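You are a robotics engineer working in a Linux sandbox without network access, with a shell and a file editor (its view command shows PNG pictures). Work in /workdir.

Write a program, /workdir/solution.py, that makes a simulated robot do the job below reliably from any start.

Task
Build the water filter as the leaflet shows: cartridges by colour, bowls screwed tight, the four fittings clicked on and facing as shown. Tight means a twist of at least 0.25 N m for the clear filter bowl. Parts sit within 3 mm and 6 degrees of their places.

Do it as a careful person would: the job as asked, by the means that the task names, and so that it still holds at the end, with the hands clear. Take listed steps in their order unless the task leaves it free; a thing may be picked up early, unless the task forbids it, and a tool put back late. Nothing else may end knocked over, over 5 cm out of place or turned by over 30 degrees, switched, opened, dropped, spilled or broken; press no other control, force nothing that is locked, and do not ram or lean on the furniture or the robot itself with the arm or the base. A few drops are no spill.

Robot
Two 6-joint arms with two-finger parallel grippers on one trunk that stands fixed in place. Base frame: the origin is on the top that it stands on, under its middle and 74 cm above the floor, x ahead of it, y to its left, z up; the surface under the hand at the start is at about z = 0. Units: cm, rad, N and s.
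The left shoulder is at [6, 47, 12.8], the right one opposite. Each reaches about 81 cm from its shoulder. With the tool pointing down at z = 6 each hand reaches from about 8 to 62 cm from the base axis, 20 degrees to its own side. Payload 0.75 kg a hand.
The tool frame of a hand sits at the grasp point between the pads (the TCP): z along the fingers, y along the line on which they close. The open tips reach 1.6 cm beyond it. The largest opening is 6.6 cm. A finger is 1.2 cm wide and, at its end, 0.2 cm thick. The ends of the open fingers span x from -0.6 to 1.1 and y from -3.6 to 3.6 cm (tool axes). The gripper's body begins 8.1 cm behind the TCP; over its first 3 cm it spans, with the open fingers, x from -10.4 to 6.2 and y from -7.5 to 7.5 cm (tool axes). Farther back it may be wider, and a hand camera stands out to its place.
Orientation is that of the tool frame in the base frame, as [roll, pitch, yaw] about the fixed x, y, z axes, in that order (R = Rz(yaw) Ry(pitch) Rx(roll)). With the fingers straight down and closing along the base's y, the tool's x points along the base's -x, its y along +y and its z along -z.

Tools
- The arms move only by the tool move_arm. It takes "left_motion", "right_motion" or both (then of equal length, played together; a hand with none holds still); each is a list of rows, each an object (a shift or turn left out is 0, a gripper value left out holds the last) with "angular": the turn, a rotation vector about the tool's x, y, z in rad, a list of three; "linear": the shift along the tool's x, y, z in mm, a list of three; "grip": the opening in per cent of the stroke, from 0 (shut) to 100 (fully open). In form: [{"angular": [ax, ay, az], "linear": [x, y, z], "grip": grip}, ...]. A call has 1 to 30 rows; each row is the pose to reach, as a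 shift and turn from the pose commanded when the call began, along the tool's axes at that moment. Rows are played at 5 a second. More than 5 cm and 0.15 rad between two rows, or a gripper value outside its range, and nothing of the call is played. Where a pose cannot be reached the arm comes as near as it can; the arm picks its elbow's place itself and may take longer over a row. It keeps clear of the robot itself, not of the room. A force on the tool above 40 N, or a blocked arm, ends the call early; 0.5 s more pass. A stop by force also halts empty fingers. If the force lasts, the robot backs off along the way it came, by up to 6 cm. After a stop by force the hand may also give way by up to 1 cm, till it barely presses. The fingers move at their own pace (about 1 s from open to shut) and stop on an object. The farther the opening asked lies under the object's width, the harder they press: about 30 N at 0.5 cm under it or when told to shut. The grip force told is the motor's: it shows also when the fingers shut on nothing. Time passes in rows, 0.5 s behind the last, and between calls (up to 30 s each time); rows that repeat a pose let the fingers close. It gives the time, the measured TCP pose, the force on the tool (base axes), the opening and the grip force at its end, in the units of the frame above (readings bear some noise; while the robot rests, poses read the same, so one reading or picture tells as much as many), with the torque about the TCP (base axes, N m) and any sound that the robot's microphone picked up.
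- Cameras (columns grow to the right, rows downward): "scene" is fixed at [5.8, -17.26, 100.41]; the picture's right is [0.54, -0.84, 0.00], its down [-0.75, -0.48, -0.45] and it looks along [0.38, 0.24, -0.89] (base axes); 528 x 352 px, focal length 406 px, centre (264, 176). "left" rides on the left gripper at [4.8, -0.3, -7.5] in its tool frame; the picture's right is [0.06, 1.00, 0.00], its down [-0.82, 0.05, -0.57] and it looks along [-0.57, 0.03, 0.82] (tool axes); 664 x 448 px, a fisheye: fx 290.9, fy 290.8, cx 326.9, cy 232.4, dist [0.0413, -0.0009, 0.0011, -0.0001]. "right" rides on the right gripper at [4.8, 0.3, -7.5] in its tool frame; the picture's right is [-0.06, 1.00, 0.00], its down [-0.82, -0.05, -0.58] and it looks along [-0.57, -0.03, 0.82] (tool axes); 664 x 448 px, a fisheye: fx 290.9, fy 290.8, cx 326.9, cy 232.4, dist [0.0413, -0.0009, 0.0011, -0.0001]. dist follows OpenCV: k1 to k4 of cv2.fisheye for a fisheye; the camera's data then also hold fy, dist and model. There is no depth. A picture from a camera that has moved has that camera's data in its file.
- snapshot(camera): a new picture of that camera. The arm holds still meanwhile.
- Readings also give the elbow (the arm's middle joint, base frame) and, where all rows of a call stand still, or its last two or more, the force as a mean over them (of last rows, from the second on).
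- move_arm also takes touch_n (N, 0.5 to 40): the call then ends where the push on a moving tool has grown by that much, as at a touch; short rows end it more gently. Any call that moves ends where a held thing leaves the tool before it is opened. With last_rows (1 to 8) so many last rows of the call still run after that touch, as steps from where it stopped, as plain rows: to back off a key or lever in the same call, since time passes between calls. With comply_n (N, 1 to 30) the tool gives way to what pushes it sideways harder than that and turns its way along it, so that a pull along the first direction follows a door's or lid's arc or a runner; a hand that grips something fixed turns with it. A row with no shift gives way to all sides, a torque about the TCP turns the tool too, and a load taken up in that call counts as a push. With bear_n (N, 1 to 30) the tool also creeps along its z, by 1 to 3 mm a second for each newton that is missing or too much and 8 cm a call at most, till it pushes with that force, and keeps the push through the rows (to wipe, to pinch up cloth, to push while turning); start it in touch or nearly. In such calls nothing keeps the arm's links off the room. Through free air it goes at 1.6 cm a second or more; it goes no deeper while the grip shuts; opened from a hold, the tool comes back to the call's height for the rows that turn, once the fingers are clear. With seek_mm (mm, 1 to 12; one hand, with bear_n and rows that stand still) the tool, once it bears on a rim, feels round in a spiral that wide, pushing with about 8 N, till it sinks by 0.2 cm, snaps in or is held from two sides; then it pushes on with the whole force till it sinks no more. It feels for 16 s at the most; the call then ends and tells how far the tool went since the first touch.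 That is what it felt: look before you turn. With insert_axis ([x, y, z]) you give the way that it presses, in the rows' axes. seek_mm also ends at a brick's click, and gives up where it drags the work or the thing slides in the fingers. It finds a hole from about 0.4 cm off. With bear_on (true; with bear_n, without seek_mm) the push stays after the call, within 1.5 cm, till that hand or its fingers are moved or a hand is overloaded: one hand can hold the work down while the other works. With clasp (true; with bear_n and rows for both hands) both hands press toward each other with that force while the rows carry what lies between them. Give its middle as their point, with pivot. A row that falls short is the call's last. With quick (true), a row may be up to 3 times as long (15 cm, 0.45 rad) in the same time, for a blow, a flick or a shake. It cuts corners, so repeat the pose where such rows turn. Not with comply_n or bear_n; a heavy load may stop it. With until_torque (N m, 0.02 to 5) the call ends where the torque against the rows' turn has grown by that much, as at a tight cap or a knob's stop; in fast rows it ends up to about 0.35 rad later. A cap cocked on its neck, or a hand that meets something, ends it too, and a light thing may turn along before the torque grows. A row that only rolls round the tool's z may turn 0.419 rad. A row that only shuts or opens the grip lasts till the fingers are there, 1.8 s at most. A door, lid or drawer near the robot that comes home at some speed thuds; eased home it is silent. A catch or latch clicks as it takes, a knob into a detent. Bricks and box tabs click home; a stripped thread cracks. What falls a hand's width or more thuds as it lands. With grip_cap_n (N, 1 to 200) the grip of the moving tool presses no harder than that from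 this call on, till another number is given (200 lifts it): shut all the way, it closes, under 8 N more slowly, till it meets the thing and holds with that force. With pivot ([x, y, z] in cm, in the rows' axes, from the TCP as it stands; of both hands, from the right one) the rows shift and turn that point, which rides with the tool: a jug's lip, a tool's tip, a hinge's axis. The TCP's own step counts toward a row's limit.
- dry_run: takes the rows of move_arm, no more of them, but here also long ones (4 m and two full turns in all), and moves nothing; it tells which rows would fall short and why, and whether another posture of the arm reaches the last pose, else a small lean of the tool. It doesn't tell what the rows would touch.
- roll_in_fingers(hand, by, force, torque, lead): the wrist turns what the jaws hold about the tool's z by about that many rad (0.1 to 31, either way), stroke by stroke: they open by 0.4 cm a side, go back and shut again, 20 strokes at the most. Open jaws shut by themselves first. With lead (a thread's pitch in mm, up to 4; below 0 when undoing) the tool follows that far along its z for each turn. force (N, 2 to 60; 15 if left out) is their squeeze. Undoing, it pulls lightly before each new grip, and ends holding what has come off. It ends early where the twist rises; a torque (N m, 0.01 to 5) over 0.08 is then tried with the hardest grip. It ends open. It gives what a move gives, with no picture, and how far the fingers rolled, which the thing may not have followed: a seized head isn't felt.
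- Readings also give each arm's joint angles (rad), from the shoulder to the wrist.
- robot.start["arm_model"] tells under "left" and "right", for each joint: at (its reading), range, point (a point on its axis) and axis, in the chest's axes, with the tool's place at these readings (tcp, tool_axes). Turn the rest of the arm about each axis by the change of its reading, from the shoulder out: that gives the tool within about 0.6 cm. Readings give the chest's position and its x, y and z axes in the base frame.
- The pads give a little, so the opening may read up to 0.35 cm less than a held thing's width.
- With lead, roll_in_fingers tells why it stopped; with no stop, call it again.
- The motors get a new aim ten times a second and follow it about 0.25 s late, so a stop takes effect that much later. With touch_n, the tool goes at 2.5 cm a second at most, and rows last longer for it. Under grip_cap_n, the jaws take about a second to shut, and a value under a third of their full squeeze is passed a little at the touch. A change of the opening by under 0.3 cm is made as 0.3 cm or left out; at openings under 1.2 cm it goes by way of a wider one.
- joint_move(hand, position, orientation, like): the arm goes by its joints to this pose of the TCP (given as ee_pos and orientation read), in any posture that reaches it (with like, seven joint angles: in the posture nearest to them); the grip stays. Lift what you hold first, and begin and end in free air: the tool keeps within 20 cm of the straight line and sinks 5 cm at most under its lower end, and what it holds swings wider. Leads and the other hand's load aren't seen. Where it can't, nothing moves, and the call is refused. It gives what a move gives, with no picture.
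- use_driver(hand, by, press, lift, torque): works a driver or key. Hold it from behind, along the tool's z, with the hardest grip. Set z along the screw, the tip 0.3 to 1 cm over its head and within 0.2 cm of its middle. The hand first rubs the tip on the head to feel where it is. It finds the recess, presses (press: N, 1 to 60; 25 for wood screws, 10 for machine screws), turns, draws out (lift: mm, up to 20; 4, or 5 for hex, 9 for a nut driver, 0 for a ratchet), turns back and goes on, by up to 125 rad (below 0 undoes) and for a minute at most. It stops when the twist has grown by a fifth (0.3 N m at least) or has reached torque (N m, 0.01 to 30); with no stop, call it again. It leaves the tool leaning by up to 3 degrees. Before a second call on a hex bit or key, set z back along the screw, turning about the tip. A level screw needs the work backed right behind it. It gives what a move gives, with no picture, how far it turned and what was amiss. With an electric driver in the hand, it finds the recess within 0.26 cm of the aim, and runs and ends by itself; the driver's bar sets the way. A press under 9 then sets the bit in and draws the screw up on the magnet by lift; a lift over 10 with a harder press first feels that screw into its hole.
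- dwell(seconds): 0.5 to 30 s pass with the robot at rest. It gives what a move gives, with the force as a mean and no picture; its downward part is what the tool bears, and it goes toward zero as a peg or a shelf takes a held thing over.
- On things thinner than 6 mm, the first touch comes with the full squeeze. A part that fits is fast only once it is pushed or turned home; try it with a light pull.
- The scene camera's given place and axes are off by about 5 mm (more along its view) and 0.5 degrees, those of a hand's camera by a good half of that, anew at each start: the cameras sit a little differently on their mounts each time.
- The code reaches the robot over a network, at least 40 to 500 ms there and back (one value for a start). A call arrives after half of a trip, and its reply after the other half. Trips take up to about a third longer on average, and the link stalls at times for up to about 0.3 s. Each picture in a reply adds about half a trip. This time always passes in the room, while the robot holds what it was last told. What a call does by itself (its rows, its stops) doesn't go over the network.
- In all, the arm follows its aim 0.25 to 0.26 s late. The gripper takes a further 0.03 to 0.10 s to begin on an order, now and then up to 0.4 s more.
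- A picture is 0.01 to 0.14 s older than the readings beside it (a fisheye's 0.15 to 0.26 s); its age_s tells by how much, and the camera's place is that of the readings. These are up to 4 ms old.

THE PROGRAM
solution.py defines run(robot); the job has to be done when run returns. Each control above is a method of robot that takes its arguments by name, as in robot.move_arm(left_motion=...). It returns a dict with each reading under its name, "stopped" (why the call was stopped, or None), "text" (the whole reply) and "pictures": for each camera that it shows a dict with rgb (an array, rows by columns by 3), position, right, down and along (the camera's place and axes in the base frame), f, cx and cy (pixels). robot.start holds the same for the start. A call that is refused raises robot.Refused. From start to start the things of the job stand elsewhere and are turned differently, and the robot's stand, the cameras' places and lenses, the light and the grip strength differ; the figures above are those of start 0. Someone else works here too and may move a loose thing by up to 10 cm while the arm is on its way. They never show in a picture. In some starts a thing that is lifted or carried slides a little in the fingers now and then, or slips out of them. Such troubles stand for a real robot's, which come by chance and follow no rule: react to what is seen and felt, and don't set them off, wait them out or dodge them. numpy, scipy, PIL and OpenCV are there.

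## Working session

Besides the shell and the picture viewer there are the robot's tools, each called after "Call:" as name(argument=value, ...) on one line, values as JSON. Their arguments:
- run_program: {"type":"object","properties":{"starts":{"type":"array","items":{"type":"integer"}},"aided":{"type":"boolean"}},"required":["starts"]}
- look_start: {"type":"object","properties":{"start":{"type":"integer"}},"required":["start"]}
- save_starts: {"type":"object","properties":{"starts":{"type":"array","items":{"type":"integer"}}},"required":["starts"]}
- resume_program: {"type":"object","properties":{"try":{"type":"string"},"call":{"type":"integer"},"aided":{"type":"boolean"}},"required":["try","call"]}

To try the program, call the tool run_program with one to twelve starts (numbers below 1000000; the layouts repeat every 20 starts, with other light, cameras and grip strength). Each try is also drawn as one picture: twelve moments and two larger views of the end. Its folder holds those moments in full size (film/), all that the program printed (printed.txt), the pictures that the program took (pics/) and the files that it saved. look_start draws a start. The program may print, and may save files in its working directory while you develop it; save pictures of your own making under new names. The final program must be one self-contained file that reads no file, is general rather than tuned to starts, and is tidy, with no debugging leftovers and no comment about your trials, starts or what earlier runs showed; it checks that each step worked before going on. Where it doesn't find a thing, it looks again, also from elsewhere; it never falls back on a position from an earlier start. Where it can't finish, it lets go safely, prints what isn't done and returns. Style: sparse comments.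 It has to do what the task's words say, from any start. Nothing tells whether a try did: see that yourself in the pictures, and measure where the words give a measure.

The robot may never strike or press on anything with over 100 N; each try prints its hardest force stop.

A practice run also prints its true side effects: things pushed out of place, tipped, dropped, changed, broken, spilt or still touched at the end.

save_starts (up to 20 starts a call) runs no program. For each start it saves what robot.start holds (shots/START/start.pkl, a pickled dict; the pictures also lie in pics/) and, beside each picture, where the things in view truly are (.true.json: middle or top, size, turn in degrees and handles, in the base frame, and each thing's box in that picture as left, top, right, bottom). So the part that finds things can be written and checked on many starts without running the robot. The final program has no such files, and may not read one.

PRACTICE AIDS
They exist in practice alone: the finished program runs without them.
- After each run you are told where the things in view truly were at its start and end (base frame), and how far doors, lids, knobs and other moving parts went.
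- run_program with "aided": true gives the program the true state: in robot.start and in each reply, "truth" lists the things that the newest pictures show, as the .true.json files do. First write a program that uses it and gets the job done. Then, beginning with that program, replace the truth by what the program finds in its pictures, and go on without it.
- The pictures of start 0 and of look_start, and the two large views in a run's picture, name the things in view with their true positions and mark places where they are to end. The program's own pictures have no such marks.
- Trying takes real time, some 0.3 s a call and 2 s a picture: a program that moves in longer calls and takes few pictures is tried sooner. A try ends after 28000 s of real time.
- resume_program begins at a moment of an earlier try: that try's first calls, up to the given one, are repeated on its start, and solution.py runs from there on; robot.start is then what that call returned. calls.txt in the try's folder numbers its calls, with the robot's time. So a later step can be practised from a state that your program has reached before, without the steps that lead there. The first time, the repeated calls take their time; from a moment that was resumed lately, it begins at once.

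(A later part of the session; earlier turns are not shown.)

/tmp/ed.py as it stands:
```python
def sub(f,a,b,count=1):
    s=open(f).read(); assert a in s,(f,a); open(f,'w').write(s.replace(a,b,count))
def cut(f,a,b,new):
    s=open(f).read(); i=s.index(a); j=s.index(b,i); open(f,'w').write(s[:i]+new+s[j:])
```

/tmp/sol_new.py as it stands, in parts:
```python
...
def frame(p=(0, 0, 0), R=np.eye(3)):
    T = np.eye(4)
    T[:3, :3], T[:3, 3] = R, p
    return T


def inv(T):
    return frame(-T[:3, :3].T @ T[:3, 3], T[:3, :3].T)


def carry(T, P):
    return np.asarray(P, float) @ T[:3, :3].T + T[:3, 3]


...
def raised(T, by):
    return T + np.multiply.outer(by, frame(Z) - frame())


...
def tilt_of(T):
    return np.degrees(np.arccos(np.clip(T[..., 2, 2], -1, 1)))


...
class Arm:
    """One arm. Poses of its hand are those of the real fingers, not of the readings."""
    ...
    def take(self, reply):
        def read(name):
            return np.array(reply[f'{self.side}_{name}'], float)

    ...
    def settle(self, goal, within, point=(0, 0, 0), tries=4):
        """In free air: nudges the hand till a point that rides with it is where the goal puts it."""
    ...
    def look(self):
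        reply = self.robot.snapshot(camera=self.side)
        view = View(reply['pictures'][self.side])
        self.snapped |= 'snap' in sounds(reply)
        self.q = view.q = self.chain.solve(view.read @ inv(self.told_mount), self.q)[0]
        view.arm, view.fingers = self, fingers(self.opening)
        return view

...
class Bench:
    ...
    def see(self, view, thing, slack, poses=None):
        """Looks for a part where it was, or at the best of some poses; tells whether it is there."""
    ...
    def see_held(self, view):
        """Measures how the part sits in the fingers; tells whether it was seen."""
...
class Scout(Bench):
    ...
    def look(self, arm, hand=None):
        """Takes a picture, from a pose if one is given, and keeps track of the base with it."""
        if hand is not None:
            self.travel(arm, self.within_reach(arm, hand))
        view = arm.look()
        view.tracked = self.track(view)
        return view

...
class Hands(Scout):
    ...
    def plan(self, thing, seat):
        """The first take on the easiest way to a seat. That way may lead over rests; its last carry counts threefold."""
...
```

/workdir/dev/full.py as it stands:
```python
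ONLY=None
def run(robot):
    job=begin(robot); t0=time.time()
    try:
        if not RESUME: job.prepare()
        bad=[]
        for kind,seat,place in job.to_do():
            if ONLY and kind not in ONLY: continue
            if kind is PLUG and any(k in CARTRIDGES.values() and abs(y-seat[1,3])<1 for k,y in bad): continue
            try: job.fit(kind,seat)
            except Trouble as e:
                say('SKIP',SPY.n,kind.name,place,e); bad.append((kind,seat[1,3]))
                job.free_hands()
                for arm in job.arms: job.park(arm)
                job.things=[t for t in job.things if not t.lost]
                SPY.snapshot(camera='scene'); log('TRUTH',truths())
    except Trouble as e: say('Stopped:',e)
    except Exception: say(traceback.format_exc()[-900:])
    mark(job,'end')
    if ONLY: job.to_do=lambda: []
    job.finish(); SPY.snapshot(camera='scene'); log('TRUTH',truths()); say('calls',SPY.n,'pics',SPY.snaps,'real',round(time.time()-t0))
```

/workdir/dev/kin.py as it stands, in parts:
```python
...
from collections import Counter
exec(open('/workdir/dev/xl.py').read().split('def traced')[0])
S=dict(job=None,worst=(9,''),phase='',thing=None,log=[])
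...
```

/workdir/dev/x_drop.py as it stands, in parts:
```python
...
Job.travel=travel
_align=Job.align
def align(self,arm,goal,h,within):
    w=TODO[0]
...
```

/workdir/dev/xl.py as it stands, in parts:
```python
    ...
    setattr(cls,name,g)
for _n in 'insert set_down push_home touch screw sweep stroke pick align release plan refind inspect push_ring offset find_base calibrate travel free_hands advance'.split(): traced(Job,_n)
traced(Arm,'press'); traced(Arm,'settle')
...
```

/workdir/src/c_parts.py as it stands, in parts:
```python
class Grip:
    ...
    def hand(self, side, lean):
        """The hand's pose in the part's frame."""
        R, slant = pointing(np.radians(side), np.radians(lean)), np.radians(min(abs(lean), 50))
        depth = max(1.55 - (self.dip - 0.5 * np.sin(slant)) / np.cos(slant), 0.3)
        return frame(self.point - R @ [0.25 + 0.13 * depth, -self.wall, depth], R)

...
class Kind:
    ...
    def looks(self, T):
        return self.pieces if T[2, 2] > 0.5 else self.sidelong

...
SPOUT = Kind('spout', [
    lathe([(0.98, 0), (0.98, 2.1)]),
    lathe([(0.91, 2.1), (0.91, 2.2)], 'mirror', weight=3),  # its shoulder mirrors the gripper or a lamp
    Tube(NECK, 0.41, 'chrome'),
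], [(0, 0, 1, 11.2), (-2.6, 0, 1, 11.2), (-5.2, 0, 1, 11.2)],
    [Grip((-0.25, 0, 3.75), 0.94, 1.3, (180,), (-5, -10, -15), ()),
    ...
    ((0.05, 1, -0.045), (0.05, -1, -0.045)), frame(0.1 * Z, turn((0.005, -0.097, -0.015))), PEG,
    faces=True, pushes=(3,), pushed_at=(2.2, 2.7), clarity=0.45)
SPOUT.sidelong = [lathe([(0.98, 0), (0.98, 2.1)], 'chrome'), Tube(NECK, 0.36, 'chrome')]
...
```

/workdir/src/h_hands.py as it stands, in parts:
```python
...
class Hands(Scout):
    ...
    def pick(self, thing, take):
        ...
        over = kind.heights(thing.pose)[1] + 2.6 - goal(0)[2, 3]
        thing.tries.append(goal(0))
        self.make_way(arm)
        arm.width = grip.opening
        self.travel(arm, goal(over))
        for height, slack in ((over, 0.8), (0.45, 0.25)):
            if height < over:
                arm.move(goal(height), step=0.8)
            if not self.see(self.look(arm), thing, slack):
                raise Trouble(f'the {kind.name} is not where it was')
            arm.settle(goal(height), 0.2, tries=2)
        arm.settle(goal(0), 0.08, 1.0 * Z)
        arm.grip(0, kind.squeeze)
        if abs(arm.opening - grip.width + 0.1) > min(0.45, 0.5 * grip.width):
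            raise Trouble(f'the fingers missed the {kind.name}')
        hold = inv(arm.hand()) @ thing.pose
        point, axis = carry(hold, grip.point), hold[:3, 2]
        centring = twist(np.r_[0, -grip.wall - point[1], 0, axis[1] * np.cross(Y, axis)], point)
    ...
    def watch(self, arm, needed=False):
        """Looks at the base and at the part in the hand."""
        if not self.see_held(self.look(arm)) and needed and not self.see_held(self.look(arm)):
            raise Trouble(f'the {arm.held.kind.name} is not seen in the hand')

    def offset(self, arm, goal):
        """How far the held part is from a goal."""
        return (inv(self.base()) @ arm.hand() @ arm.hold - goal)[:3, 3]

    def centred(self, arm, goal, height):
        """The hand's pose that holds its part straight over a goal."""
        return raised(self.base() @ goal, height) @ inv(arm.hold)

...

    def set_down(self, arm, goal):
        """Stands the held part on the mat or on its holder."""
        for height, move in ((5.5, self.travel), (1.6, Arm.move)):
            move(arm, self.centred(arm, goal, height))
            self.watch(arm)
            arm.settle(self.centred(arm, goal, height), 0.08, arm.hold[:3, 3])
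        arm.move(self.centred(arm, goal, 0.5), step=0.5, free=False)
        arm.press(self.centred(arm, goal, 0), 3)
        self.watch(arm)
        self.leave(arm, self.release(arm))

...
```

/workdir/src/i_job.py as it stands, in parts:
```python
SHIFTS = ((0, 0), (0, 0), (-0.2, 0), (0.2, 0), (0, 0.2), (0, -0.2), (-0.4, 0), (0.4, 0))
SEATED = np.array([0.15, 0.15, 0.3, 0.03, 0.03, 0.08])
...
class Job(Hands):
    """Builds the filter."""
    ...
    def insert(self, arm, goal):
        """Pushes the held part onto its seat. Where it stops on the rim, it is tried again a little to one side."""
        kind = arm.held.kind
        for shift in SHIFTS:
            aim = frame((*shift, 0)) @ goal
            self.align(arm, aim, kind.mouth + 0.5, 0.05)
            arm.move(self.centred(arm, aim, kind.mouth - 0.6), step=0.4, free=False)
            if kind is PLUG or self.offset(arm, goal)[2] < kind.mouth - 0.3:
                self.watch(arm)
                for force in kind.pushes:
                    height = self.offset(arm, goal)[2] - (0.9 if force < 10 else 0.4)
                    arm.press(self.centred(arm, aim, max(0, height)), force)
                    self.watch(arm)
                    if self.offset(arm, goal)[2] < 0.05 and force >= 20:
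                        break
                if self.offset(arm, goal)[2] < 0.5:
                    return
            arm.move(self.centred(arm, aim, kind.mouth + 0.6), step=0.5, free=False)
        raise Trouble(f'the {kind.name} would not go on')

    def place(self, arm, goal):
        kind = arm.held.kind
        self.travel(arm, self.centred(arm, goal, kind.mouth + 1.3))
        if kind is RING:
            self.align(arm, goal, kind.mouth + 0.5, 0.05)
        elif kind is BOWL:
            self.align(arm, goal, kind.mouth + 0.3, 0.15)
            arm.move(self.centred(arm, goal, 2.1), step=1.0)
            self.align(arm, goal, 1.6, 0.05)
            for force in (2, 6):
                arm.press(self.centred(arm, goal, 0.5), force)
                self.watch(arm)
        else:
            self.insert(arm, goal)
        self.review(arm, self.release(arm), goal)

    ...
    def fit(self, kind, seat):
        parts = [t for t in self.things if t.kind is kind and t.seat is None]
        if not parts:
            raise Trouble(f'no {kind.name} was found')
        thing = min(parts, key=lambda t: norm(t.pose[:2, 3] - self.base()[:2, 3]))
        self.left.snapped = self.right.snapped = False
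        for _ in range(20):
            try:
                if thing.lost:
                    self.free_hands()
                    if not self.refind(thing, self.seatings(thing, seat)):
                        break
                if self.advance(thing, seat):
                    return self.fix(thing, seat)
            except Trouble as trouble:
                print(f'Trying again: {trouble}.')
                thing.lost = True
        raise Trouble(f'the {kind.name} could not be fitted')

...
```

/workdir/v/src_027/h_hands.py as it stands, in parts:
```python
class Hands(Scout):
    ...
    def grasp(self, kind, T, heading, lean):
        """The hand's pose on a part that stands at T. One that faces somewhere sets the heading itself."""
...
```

```bash
cd /workdir && cat /tmp/plan.py; for r in runs/038_*; do if grep -q "DROPPED spout" $r/log.txt; then echo "== $r"; awk '/===== spout/{f=1} f' $r/log.txt | grep -E "DROPPED|IDENT|!!|held|plan|REVIEW|SKIP" | cut -c1-170 | head -24; fi; done
```

```text
PLAN={0:[(11,None),(15,('drop',0.25,4))],
1:[(11,None),(15,('drop',0,4))],
2:[(11,None),(15,('drop',0.5,5))],
3:[(11,None),(15,('drop',0.15,3))],
4:[(11,None),(15,('drop',0.7,7))],
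5:[(11,None),(15,('drop',0,7))],
7:[(11,None),(15,('drop',0,5))],
11:[(11,None),(15,None)],
6:[(11,('drop',0.55,8))],
8:[(3,('drop',0.75,8)),(6,('drop',0.6,12))],
10:[(0,('drop',0.85,6)),(1,('drop',0.3,9)),(2,('drop',0.2,6))],
12:[(5,None),(9,('drop',0.4,13))]}
== runs/038_start0
131 plan (spout[ 31.25 -24.27   1.13]t6h-1 [ -4.41 -11.6    2.6 ]t0h-0) -> <28.3 right g19 lean 5 side 180 lift 0.00 to h180 l5 goal [ -4.41 -11.6    2.6 ]t0h0>
   held [ 31.42 -24.29   3.76]t6h-1 hold [ 0.17 -0.    4.12] lean 5.3 truth None
DROPPED spout [ 32.45 -21.78   4.28]t4h-0
!! 149 advance: Trouble test drop of spout
   IDENT (np.float64(0.75), 110, '[ 29.03 -23.46   2.41]t101h98')
156 plan (spout[ 29.03 -23.46   2.41]t101h98 [ -4.41 -11.6    2.6 ]t0h-0) -> <66.2 right g20 lean 100 side 90 lift 0.00 to h7 l8 goal [ -4.71 -18.12   1.11]t93h49>
!! 162 pick: Trouble the spout is not where it was
   IDENT (np.float64(0.8), 110, '[ 29.37 -23.4    1.77]t95h118')
168 plan (spout[ 29.37 -23.4    1.77]t95h118 [ -4.41 -11.6    2.6 ]t0h-0) -> <57.2 right g20 lean 60 side 90 lift 0.00 to h150 l60 goal [ -4.41 -11.6    2.6 ]t0h60>
!! 174 pick: Trouble the spout is not where it was
   IDENT (np.float64(0.58), 83, '[ 29.43 -23.47   1.73]t96h140')
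180 plan (spout[ 29.43 -23.47   1.73]t96h140 [ -4.41 -11.6    2.6 ]t0h-0) -> <69.6 right g20 lean 130 side 90 lift 0.00 to h7 l38 goal [ -4.71 -18.12   1.11]t93h49>
!! 186 pick: Trouble the spout is not where it was
   IDENT (np.float64(0.65), 90, '[ 29.37 -23.42   1.51]t93h133')
192 plan (spout[ 29.37 -23.42   1.51]t93h133 [ -4.41 -11.6    2.6 ]t0h-0) -> <70.6 right g20 lean 90 side -90 lift 0.00 to h-13 l4 goal [-15.39 -13.     1.11]t93h-151>
!! 196 pick: Trouble the spout is not where it was
   IDENT (np.float64(0.76), 107, '[ 29.3  -23.17   1.73]t94h73')
203 plan (spout[ 29.3  -23.17   1.73]t94h73 [ -4.41 -11.6    2.6 ]t0h-0) -> <56.3 right g20 lean 60 side -90 lift 0.00 to h15 l60 goal [ -4.41 -11.6    2.6 ]t0h105>
!! 206 pick: Trouble the spout is not where it was
   IDENT (np.float64(0.74), 100, '[ 29.33 -23.29   1.75]t94h56')
213 plan (spout[ 29.33 -23.29   1.75]t94h56 [ -4.41 -11.6    2.6 ]t0h-0) -> <62.5 right g20 lean 60 side 90 lift 0.00 to h150 l60 goal [ -4.41 -11.6    2.6 ]t0h60>
   held [ 29.36 -23.26   4.47]t94h52 hold [-3.17  0.04  3.31] lean 58.9 truth None
   held [ 35.53 -14.28   5.34]t1h61 hold [-3.17  0.04  3.31] lean 58.9 truth None
!! 234 align: Trouble the spout is not seen in the hand
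== runs/038_start1
131 plan (spout[ 25.22 -23.27   1.11]t6h-4 [ -4.41 -11.6    2.6 ]t0h-0) -> <27.9 right g19 lean 5 side 180 lift 0.00 to h180 l5 goal [ -4.41 -11.6    2.6 ]t0h0>
   held [ 25.28 -23.43   3.78]t6h-4 hold [ 0.18 -0.    4.15] lean 5.0 truth None
DROPPED spout [ 25.23 -23.46   4.39]t6h-5
!! 147 advance: Trouble test drop of spout
   IDENT (np.float64(0.74), 57, '[ 25.25 -23.54   1.68]t13h-4')
154 plan (spout[ 25.25 -23.54   1.68]t13h-4 [ -4.41 -11.6    2.6 ]t0h-0) -> <28.8 right g19 lean 5 side 180 lift 0.00 to h180 l5 goal [ -4.41 -11.6    2.6 ]t0h0>
   held [ 25.2  -23.48   4.21]t13h-3 hold [ 0.23 -0.01  4.07] lean 4.8 truth None
   held [ 30.45 -13.82   6.06]t0h-3 hold [ 0.25 -0.01  4.07] lean 4.7 truth None
   held [ 30.3  -13.74   5.3 ]t0h-2 hold [ 0.26 -0.01  4.06] lean 4.7 truth None
   held [ 30.38 -13.79   4.21]t0h-3 hold [ 0.26 -0.01  4.06] lean 4.7 truth None
   held [ 30.41 -13.74   3.84]t0h-3 hold [ 0.24 -0.    4.06] lean 4.7 truth None
177 REVIEW spout [-0.25 -0.05  0.2 ] tilt 1.0 yaw -1.7 truth None base [35.22 -2.35 -2.52] [('water filter base', [34.8, -2.5, 3.3], -93.0, 0)]
189 REVIEW spout [ 0.02 -0.09  0.06] tilt 0.1 yaw -1.7 truth None base [35.23 -2.35 -2.5 ] [('water filter base', [34.8, -2.5, 3.3], -93.0, 0)]
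== runs/038_start2
136 plan (spout[ 31.41 -22.55   1.06]t6h3 [ -4.41 -11.6    2.6 ]t0h-0) -> <28.1 right g19 lean 5 side 180 lift 0.00 to h180 l5 goal [ -4.41 -11.6    2.6 ]t0h0>
   held [ 31.45 -22.4    3.75]t6h-0 hold [0.27 0.   4.14] lean 4.9 truth None
DROPPED spout [ 33.54 -17.3    5.34]t3h1
!! 154 advance: Trouble test drop of spout
   IDENT (np.float64(0.55), 75, '[ 33.37 -18.57   1.97]t94h100')
161 plan (spout[ 33.37 -18.57   1.97]t94h100 [ -4.41 -11.6    2.6 ]t0h-0) -> <77.8 right g9 lean 90 side 90 lift 0.00 to h7 l4 goal [ -4.21 -18.12   1.11]t93h49>
   held [ 33.11 -18.46   4.68]t89h10 hold [-0.39 -0.    0.62] lean 85.2 truth None
   held [ 36.15 -18.9    7.57]t91h20 hold [-0.4  -0.02  0.67] lean 83.2 truth None
   held [ 36.17 -18.83   3.81]t95h72 hold [-0.4  -0.02  0.63] lean 85.8 truth None
   held [ 36.2  -18.85   2.19]t92h48 hold [-0.4  -0.01  0.65] lean 85.4 truth None
188 plan (spout[ 36.2  -18.85   2.19]t92h48 [ -4.41 -11.6    2.6 ]t0h-0) -> <43.9 right g20 lean 50 side 90 lift 0.00 to h-150 l50 goal [ -4.41 -11.6    2.6 ]t0h120>
   held [ 36.37 -18.71   4.43]t91h25 hold [-3.   -0.03  3.79] lean 49.0 truth None
   held [ 35.86 -12.33   6.15]t0h122 hold [-3.   -0.03  3.79] lean 49.0 truth None
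!! 205 align: Trouble the spout is not seen in the hand
   held [ 36.39 -18.78   7.61]t92h40 hold [-3.   -0.03  3.79] lean 49.0 truth None
   held [ 36.43 -18.83   3.53]t92h41 hold [-3.   -0.03  3.79] lean 49.0 truth None
   held [ 36.47 -18.8    2.04]t92h42 hold [-3.   -0.03  3.79] lean 49.0 truth None
   IDENT (np.float64(0.6), 84, '[ 36.62 -18.89   1.44]t90h-169')
224 plan (spout[ 36.62 -18.89   1.44]t90h-169 [ -4.41 -11.6    2.6 ]t0h-0) -> <43.8 right g20 lean 50 side 90 lift 0.00 to h-150 l50 goal [ -4.41 -11.6    2.6 ]t0h120>
!! 227 pick: Trouble the spout is not where it was
   IDENT (np.float64(0.66), 93, '[ 36.44 -18.71   2.12]t98h99')
233 plan (spout[ 36.44 -18.71   2.12]t98h99 [ -4.41 -11.6    2.6 ]t0h-0) -> <45.9 right g20 lean 50 side -90 lift 0.00 to h30 l50 goal [ -4.41 -11.6    2.6 ]t0h120>
!! 236 pick: Trouble the spout is not where it was
   IDENT (np.float64(0.74), 101, '[ 36.63 -18.75   1.62]t92h160')
== runs/038_start3
133 plan (spout[ 25.62 -25.37   1.01]t6h-0 [ -4.41 -11.6    2.6 ]t0h-0) -> <28.5 right g19 lean 5 side 180 lift 0.00 to h180 l5 goal [ -4.41 -11.6    2.6 ]t0h0>
   held [ 25.67 -25.3    3.8 ]t6h-2 hold [ 0.26 -0.01  4.08] lean 4.8 truth None
DROPPED spout [ 26.45 -23.73   3.81]t5h-2
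!! 150 advance: Trouble test drop of spout
   IDENT (np.float64(0.69), 94, '[ 25.7  -22.91   1.98]t94h80')
157 plan (spout[ 25.7  -22.91   1.98]t94h80 [ -4.41 -11.6    2.6 ]t0h-0) -> <66.9 right g20 lean 90 side 90 lift 0.00 to h7 l4 goal [ -4.21 -18.12   1.11]t93h49>
   held [ 25.79 -22.69   4.22]t93h65 hold [-3.94 -0.    1.24] lean 89.4 truth None
!! 173 pick: Trouble the spout is not seen in the hand
   held [ 25.91 -22.83   7.14]t93h65 hold [-3.94 -0.    1.24] lean 89.4 truth None
   held [ 25.8  -22.97   3.14]t93h63 hold [-3.94 -0.    1.24] lean 89.4 truth None
   held [ 25.74 -22.9    1.76]t93h67 hold [-3.94 -0.    1.24] lean 89.4 truth None
   IDENT (np.float64(0.7), 97, '[ 25.73 -23.06   1.71]t92h65')
193 plan (spout[ 25.73 -23.06   1.71]t92h65 [ -4.41 -11.6    2.6 ]t0h-0) -> <69.9 right g20 lean 90 side -90 lift 0.00 to h-13 l4 goal [-14.89 -13.     1.11]t93h-151>
   held [ 25.72 -23.03   4.58]t92h56 hold [4.77 0.13 1.04] lean 89.1 truth None
   held [ 19.65 -16.97   7.52]t94h-137 hold [ 4.78 -0.    0.91] lean 90.1 truth None
   held [ 19.6  -16.84   3.6 ]t93h-144 hold [ 4.77 -0.02  0.94] lean 90.4 truth None
   held [ 19.72 -16.73   2.25]t94h-138 hold [ 4.75 -0.03  0.82] lean 91.9 truth None
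220 plan (spout[ 19.72 -16.73   2.25]t94h-138 [ -4.41 -11.6    2.6 ]t0h-0) -> <43.9 right g20 lean 60 side -90 lift 0.00 to h30 l60 goal [ -4.41 -11.6    2.6 ]t0h120>
   held [ 19.97 -16.62   4.74]t95h-136 hold [ 4.15 -0.01  3.08] lean 61.2 truth None
   held [ 30.29 -15.17   6.06]t1h119 hold [ 4.15 -0.01  3.08] lean 61.2 truth None
!! 237 align: Trouble the spout is not seen in the hand
   held [ 19.92 -16.63   7.58]t96h-130 hold [ 4.19 -0.    2.88] lean 62.9 truth None
   held [ 19.65 -16.71   3.42]t93h-147 hold [ 4.18 -0.01  3.04] lean 61.4 truth None
   held [ 19.75 -16.6    2.13]t94h-141 hold [ 4.18 -0.01  3.04] lean 61.4 truth None
== runs/038_start4
134 plan (spout[ 29.77 -21.32   1.07]t6h-2 [ -4.41 -11.6    2.6 ]t0h-0) -> <28.2 right g19 lean 5 side 180 lift 0.00 to h180 l5 goal [ -4.41 -11.6    2.6 ]t0h0>
   held [ 29.63 -21.26   3.69]t6h-4 hold [0.27 0.   4.06] lean 4.9 truth None
DROPPED spout [ 33.13 -14.63   7.3 ]t2h-3
!! 152 advance: Trouble test drop of spout
   IDENT (np.float64(0.72), 100, '[ 32.99 -15.09   1.85]t93h-167')
159 plan (spout[ 32.99 -15.09   1.85]t93h-167 [ -4.41 -11.6    2.6 ]t0h-0) -> <51.2 right g20 lean 45 side 90 lift 0.00 to h-0 l45 goal [ -4.41 -11.6    2.6 ]t0h-90>
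!! 171 settle: Trouble the right hand met something
   IDENT (np.float64(0.71), 99, '[ 32.91 -15.14   1.92]t93h-137')
179 plan (spout[ 32.91 -15.14   1.92]t93h-137 [ -4.41 -11.6    2.6 ]t0h-0) -> <56.2 right g20 lean 60 side 90 lift 0.00 to h-0 l60 goal [ -4.41 -11.6    2.6 ]t0h-90>
!! 182 pick: Trouble the spout is not where it was
   IDENT (np.float64(0.71), 98, '[ 32.88 -15.12   1.89]t93h-136')
189 plan (spout[ 32.88 -15.12   1.89]t93h-136 [ -4.41 -11.6    2.6 ]t0h-0) -> <62.4 right g20 lean 45 side 90 lift 0.00 to h-0 l45 goal [ -4.41 -11.6    2.6 ]t0h-90>
!! 196 pick: Trouble the spout is not where it was
   IDENT (np.float64(0.75), 106, '[ 32.96 -15.12   1.83]t92h-151')
203 plan (spout[ 32.96 -15.12   1.83]t92h-151 [ -4.41 -11.6    2.6 ]t0h-0) -> <69.3 right g20 lean 45 side 90 lift 0.00 to h-0 l45 goal [ -4.41 -11.6    2.6 ]t0h-90>
!! 210 pick: Trouble the spout is not where it was
   IDENT (np.float64(0.67), 92, '[ 32.9  -15.16   1.93]t93h-111')
217 plan (spout[ 32.9  -15.16   1.93]t93h-111 [ -4.41 -11.6    2.6 ]t0h-0) -> <71.1 right g20 lean 100 side -90 lift 0.00 to h133 l8 goal [-15.48 -13.52   1.11]t93h91>
   held [ 33.25 -15.16   4.32]t91h-170 hold [-4.21 -0.03  0.38] lean 97.2 truth None
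   held [ 23.43 -13.16   7.51]t94h89 hold [-4.19  0.03  0.34] lean 99.1 truth None
   held [ 23.59 -13.03   3.52]t92h93 hold [-4.19  0.03  0.34] lean 99.1 truth None
   held [ 23.43 -13.05   1.94]t93h91 hold [-4.19  0.03  0.34] lean 99.1 truth None
243 plan (spout[ 23.43 -13.05   1.94]t93h91 [ -4.41 -11.6    2.6 ]t0h-0) -> <43.5 right g20 lean 60 side 90 lift 0.00 to h-0 l60 goal [ -4.41 -11.6    2.6 ]t0h-90>
   held [ 23.76 -13.18   4.5 ]t92h94 hold [ 4.17 -0.02  3.14] lean 59.8 truth None
== runs/038_start5
135 plan (spout[ 27.21 -25.53   1.04]t6h1 [ -4.41 -11.6    2.6 ]t0h-0) -> <28.3 right g19 lean 5 side 180 lift 0.00 to h180 l5 goal [ -4.41 -11.6    2.6 ]t0h0>
   held [ 27.14 -25.43   3.79]t5h-0 hold [ 0.26 -0.    4.08] lean 5.0 truth None
DROPPED spout [ 27.07 -25.45   7.3 ]t5h-0
!! 153 advance: Trouble test drop of spout
   IDENT (np.float64(0.72), 96, '[ 27.33 -25.28   0.97]t7h-4')
160 plan (spout[ 27.33 -25.28   0.97]t7h-4 [ -4.41 -11.6    2.6 ]t0h-0) -> <29.3 right g19 lean 5 side 180 lift 0.00 to h180 l5 goal [ -4.41 -11.6    2.6 ]t0h0>
   held [ 27.21 -25.35   3.73]t7h-5 hold [ 0.2  -0.    4.09] lean 5.0 truth None
   held [ 31.64 -15.45   6.24]t0h1 hold [ 0.26 -0.    4.09] lean 5.0 truth None
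   held [ 31.6  -15.37   5.38]t0h1 hold [0.26 0.   4.09] lean 5.0 truth None
   held [ 31.62 -15.46   4.34]t0h1 hold [ 0.26 -0.    4.1 ] lean 5.0 truth None
   held [ 31.64 -15.38   3.87]t0h1 hold [ 0.26 -0.    4.11] lean 5.0 truth None
187 REVIEW spout [-0.18 -0.02  0.25] tilt 0.8 yaw 0.8 truth None base [35.71 -3.75  1.05] [('water filter base', [35.9, -3.5, 3.3], -89.0, 0)]
200 REVIEW spout [0.08 0.   0.11] tilt 0.6 yaw 0.6 truth None base [35.72 -3.72  1.05] [('water filter base', [35.9, -3.5, 3.3], -89.0, 0)]
== runs/038_start7
134 plan (spout[ 26.75 -24.95   1.05]t6h3 [ -4.41 -11.6    2.6 ]t0h-0) -> <28.0 right g19 lean 5 side 180 lift 0.00 to h180 l5 goal [ -4.41 -11.6    2.6 ]t0h0>
   held [ 26.73 -24.89   3.74]t6h0 hold [0.17 0.   4.03] lean 5.1 truth None
DROPPED spout [ 26.68 -24.94   5.39]t5h0
!! 151 advance: Trouble test drop of spout
   IDENT (np.float64(0.8), 66, '[ 26.78 -24.91   1.49]t16h2')
158 plan (spout[ 26.78 -24.91   1.49]t16h2 [ -4.41 -11.6    2.6 ]t0h-0) -> <29.7 right g19 lean 5 side 180 lift 0.00 to h180 l5 goal [ -4.41 -11.6    2.6 ]t0h0>
   held [ 26.71 -24.91   4.45]t16h1 hold [0.27 0.   4.04] lean 5.0 truth None
   held [ 30.99 -14.97   6.17]t0h2 hold [ 0.31 -0.01  4.05] lean 5.0 truth None
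   held [ 30.94 -14.87   5.33]t0h2 hold [0.29 0.01 4.05] lean 5.0 truth None
   held [ 31.01 -14.84   4.28]t0h2 hold [ 0.3  -0.    4.06] lean 5.0 truth None
   held [ 31.01 -14.84   3.89]t0h2 hold [0.28 0.   4.06] lean 5.0 truth None
181 REVIEW spout [-0.25 -0.03  0.28] tilt 1.1 yaw -0.1 truth None base [34.99 -3.16  1.85] [('water filter base', [34.7, -3.4, 3.3], -88.0, 0)]
193 REVIEW spout [ 0.05 -0.04  0.03] tilt 0.3 yaw 0.1 truth None base [34.99 -3.16  1.86] [('water filter base', [34.7, -3.4, 3.3], -88.0, 0)]
```

```bash
cd /workdir && python3 - <<'E'
exec(open('/tmp/ed.py').read())
h='src/h_hands.py'; j='src/i_job.py'
sub(h,"""            if not self.see(self.look(arm), thing, slack):
""","""            if not self.see(self.look(arm), thing, slack) and kind.looks(thing.pose) is kind.pieces:
""")
sub(h,'''        """Looks at the base and at the part in the hand."""
        if not self.see_held(self.look(arm)) and needed and not self.see_held(self.look(arm)):
''','''        """Looks at the base and at the part in the hand. Held from the side, the chrome spout shows too little."""
        view, faint = self.look(arm), arm.held.kind is SPOUT and not arm.grasp.pieces
        if not (faint or self.see_held(view)) and needed and not self.see_held(self.look(arm)):
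''')
cut(h,"    def set_down(","        arm.move(self.centred(arm, goal, 0.5)",'''    def sound(self, arm, goal):
        """Lowers the spout toward a pin. No picture tells how far it has slid down in the fingers, but an early touch does."""
        def touches(height):
            arm.move(self.centred(arm, goal, height), step=0.5, free=False)
            return self.offset(arm, goal)[2] > height + 0.25

        for _ in range(3):
            arm.move(raised(arm.hand(), 4.2 - self.offset(arm, goal)[2]), step=0.8)
            self.watch(arm)
            arm.settle(self.centred(arm, goal, 4.2), 0.1, arm.hold[:3, 3])
            if not any(map(touches, (3.5, 2.85, 2.2, 1.55))):
                break
            slid, sight = self.offset(arm, goal)[2] - 1.35, carry(arm.hold, 2.2 * Z) - arm.mount[:3, 3]
            arm.hold = frame(-slid * sight / (sight @ arm.hold[:3, 2])) @ arm.hold
        arm.move(raised(arm.hand(), 2.1 - self.offset(arm, goal)[2]), step=0.8)

    def set_down(self, arm, goal):
        """Stands the held part on the mat or on its holder."""
        for height, move in ((5.5, self.travel), (1.6, Arm.move)):
            if arm.held.kind is SPOUT and tilt_of(goal) < 30 and height < 5:
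                self.sound(arm, goal)
            move(arm, self.centred(arm, goal, height))
            self.watch(arm)
            arm.settle(self.centred(arm, goal, height), 0.08, arm.hold[:3, 3])
''')
sub(j,"(-0.4, 0), (0.4, 0))","(-0.4, 0), (0.4, 0), (0, 0.4), (0, -0.4))")
sub(j,"""            aim = frame((*shift, 0)) @ goal
""","""            aim = frame((*shift, 0)) @ goal
            if kind is SPOUT:
                self.sound(arm, aim)
""")
sub(j,"self.centred(arm, goal, kind.mouth + 1.3))","self.centred(arm, goal, kind.mouth + (2.7 if kind is SPOUT else 1.3)))")
sub('src/c_parts.py',"faces=True, pushes=(3,), pushed_at","mouth=1.5, faces=True, pushes=(3,), pushed_at")
sub(j,"""        self.left.snapped = self.right.snapped = False
        for _ in range(20):
""","""        self.left.snapped = self.right.snapped = False
        troubles = []
        for _ in range(40):
""")
sub(j,"""                print(f'Trying again: {trouble}.')
                thing.lost = True
""","""                troubles.append(str(trouble))
                if len(troubles) > 14 or troubles.count(str(trouble)) > 4:
                    raise
                print(f'Trying again: {trouble}.')
                thing.lost = True
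""")
E
sed -n '/def sound/,/def release/p' src/h_hands.py; cat dev/which.py | cut -c1-300
```

```text
    def sound(self, arm, goal):
        """Lowers the spout toward a pin. No picture tells how far it has slid down in the fingers, but an early touch does."""
        def touches(height):
            arm.move(self.centred(arm, goal, height), step=0.5, free=False)
            return self.offset(arm, goal)[2] > height + 0.25

        for _ in range(3):
            arm.move(raised(arm.hand(), 4.2 - self.offset(arm, goal)[2]), step=0.8)
            self.watch(arm)
            arm.settle(self.centred(arm, goal, 4.2), 0.1, arm.hold[:3, 3])
            if not any(map(touches, (3.5, 2.85, 2.2, 1.55))):
                break
            slid, sight = self.offset(arm, goal)[2] - 1.35, carry(arm.hold, 2.2 * Z) - arm.mount[:3, 3]
            arm.hold = frame(-slid * sight / (sight @ arm.hold[:3, 2])) @ arm.hold
        arm.move(raised(arm.hand(), 2.1 - self.offset(arm, goal)[2]), step=0.8)

    def set_down(self, arm, goal):
        """Stands the held part on the mat or on its holder."""
        for height, move in ((5.5, self.travel), (1.6, Arm.move)):
            if arm.held.kind is SPOUT and tilt_of(goal) < 30 and height < 5:
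                self.sound(arm, goal)
            move(arm, self.centred(arm, goal, height))
            self.watch(arm)
            arm.settle(self.centred(arm, goal, height), 0.08, arm.hold[:3, 3])
        arm.move(self.centred(arm, goal, 0.5), step=0.5, free=False)
        arm.press(self.centred(arm, goal, 0), 3)
        self.watch(arm)
        self.leave(arm, self.release(arm))

    def release(self, arm):
STARTS={(35.52, 22.18, 23.16): 0, (32.36, 14.5, 25.48): 1, (29.41, 19.79, 31.1): 2, (36.05, 21.3, 23.15): 3, (33.98, 24.48, 23.16): 4, (32.5, 14.27, 28.31): 5, (33.89, 24.56, 23.15): 6, (32.37, 14.53, 23.08): 7, (32.86, 13.22, 23.08): 8, (35.24, 22.58, 23.22): 9, (30.02, 18.86, 27.57): 10, (30.0, 18
def which(robot):
    p=np.array(robot.start['left_ee_pos']); return min(STARTS.items(),key=lambda kv:norm(p-kv[0]))[1]
```

```bash
cd /workdir && python3 - <<'E'
exec(open('/tmp/ed.py').read())
j='src/i_job.py'
sub(j,"""                troubles.append(str(trouble))
""","""                thing.lost = True
                troubles.append(str(trouble))
""")
sub(j,"""                print(f'Trying again: {trouble}.')
                thing.lost = True
""","""                print(f'Trying again: {trouble}.')
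""")
sub('dev/x_drop.py',"_align=Job.align\n","""_pick=Job.pick
def pick(self,thing,take):
    w=TODO[0]
    if not (w and w[0]=='slide'): return _pick(self,thing,take)
    TODO[0]=None; _pick(self,thing,take._replace(lift=take.lift+w[1])); arm=take.arm
    arm.hold=inv(arm.hand())@raised(arm.hand()@arm.hold,w[1]); arm.move(raised(arm.hand(),0.1)); log('SLID',w[1],arm.hold[:3,3]); self.watch(arm,needed=True)
Job.pick=pick
_align=Job.align
""")
sub('dev/xl.py',"'insert set_down","'sound insert set_down")
open('/tmp/plan.py','w').write("""PLAN={0:[(11,None),(15,('slide',2.0))],
1:[(11,None),(15,('slide',1.2))],
2:[(11,None),(15,('slide',0.6))],
3:[(11,('slide',2)),(15,None)],
4:[(11,None),(15,('drop',0.7,7))],
5:[(11,None),(15,('drop',0.5,5))],
6:[(11,None),(15,('drop',0.25,4))],
7:[(11,None),(15,('drop',0.15,3))],
19:[(5,('slide',2)),(9,None),(10,None)],
9:[(9,('slide',2)),(10,('slide',2))],
11:[(11,('drop',0.4,8))]}
""")
E
python3 dev/build.py; timeout 500 python3 dev/kin.py 9,11 12 2>&1 | tail -20
```

```text
bowl picks {2: 5, 3: 7} 30s
   12 ok 
bowl picks {2: 9, 3: 1, 1: 2} 17s
   12 ok 
```

```bash
cd /workdir; python3 dev/build.py dev/harness.py dev/xl.py dev/full.py dev/which.py dev/x_drop.py /tmp/plan.py
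```

```text
(no output)
```

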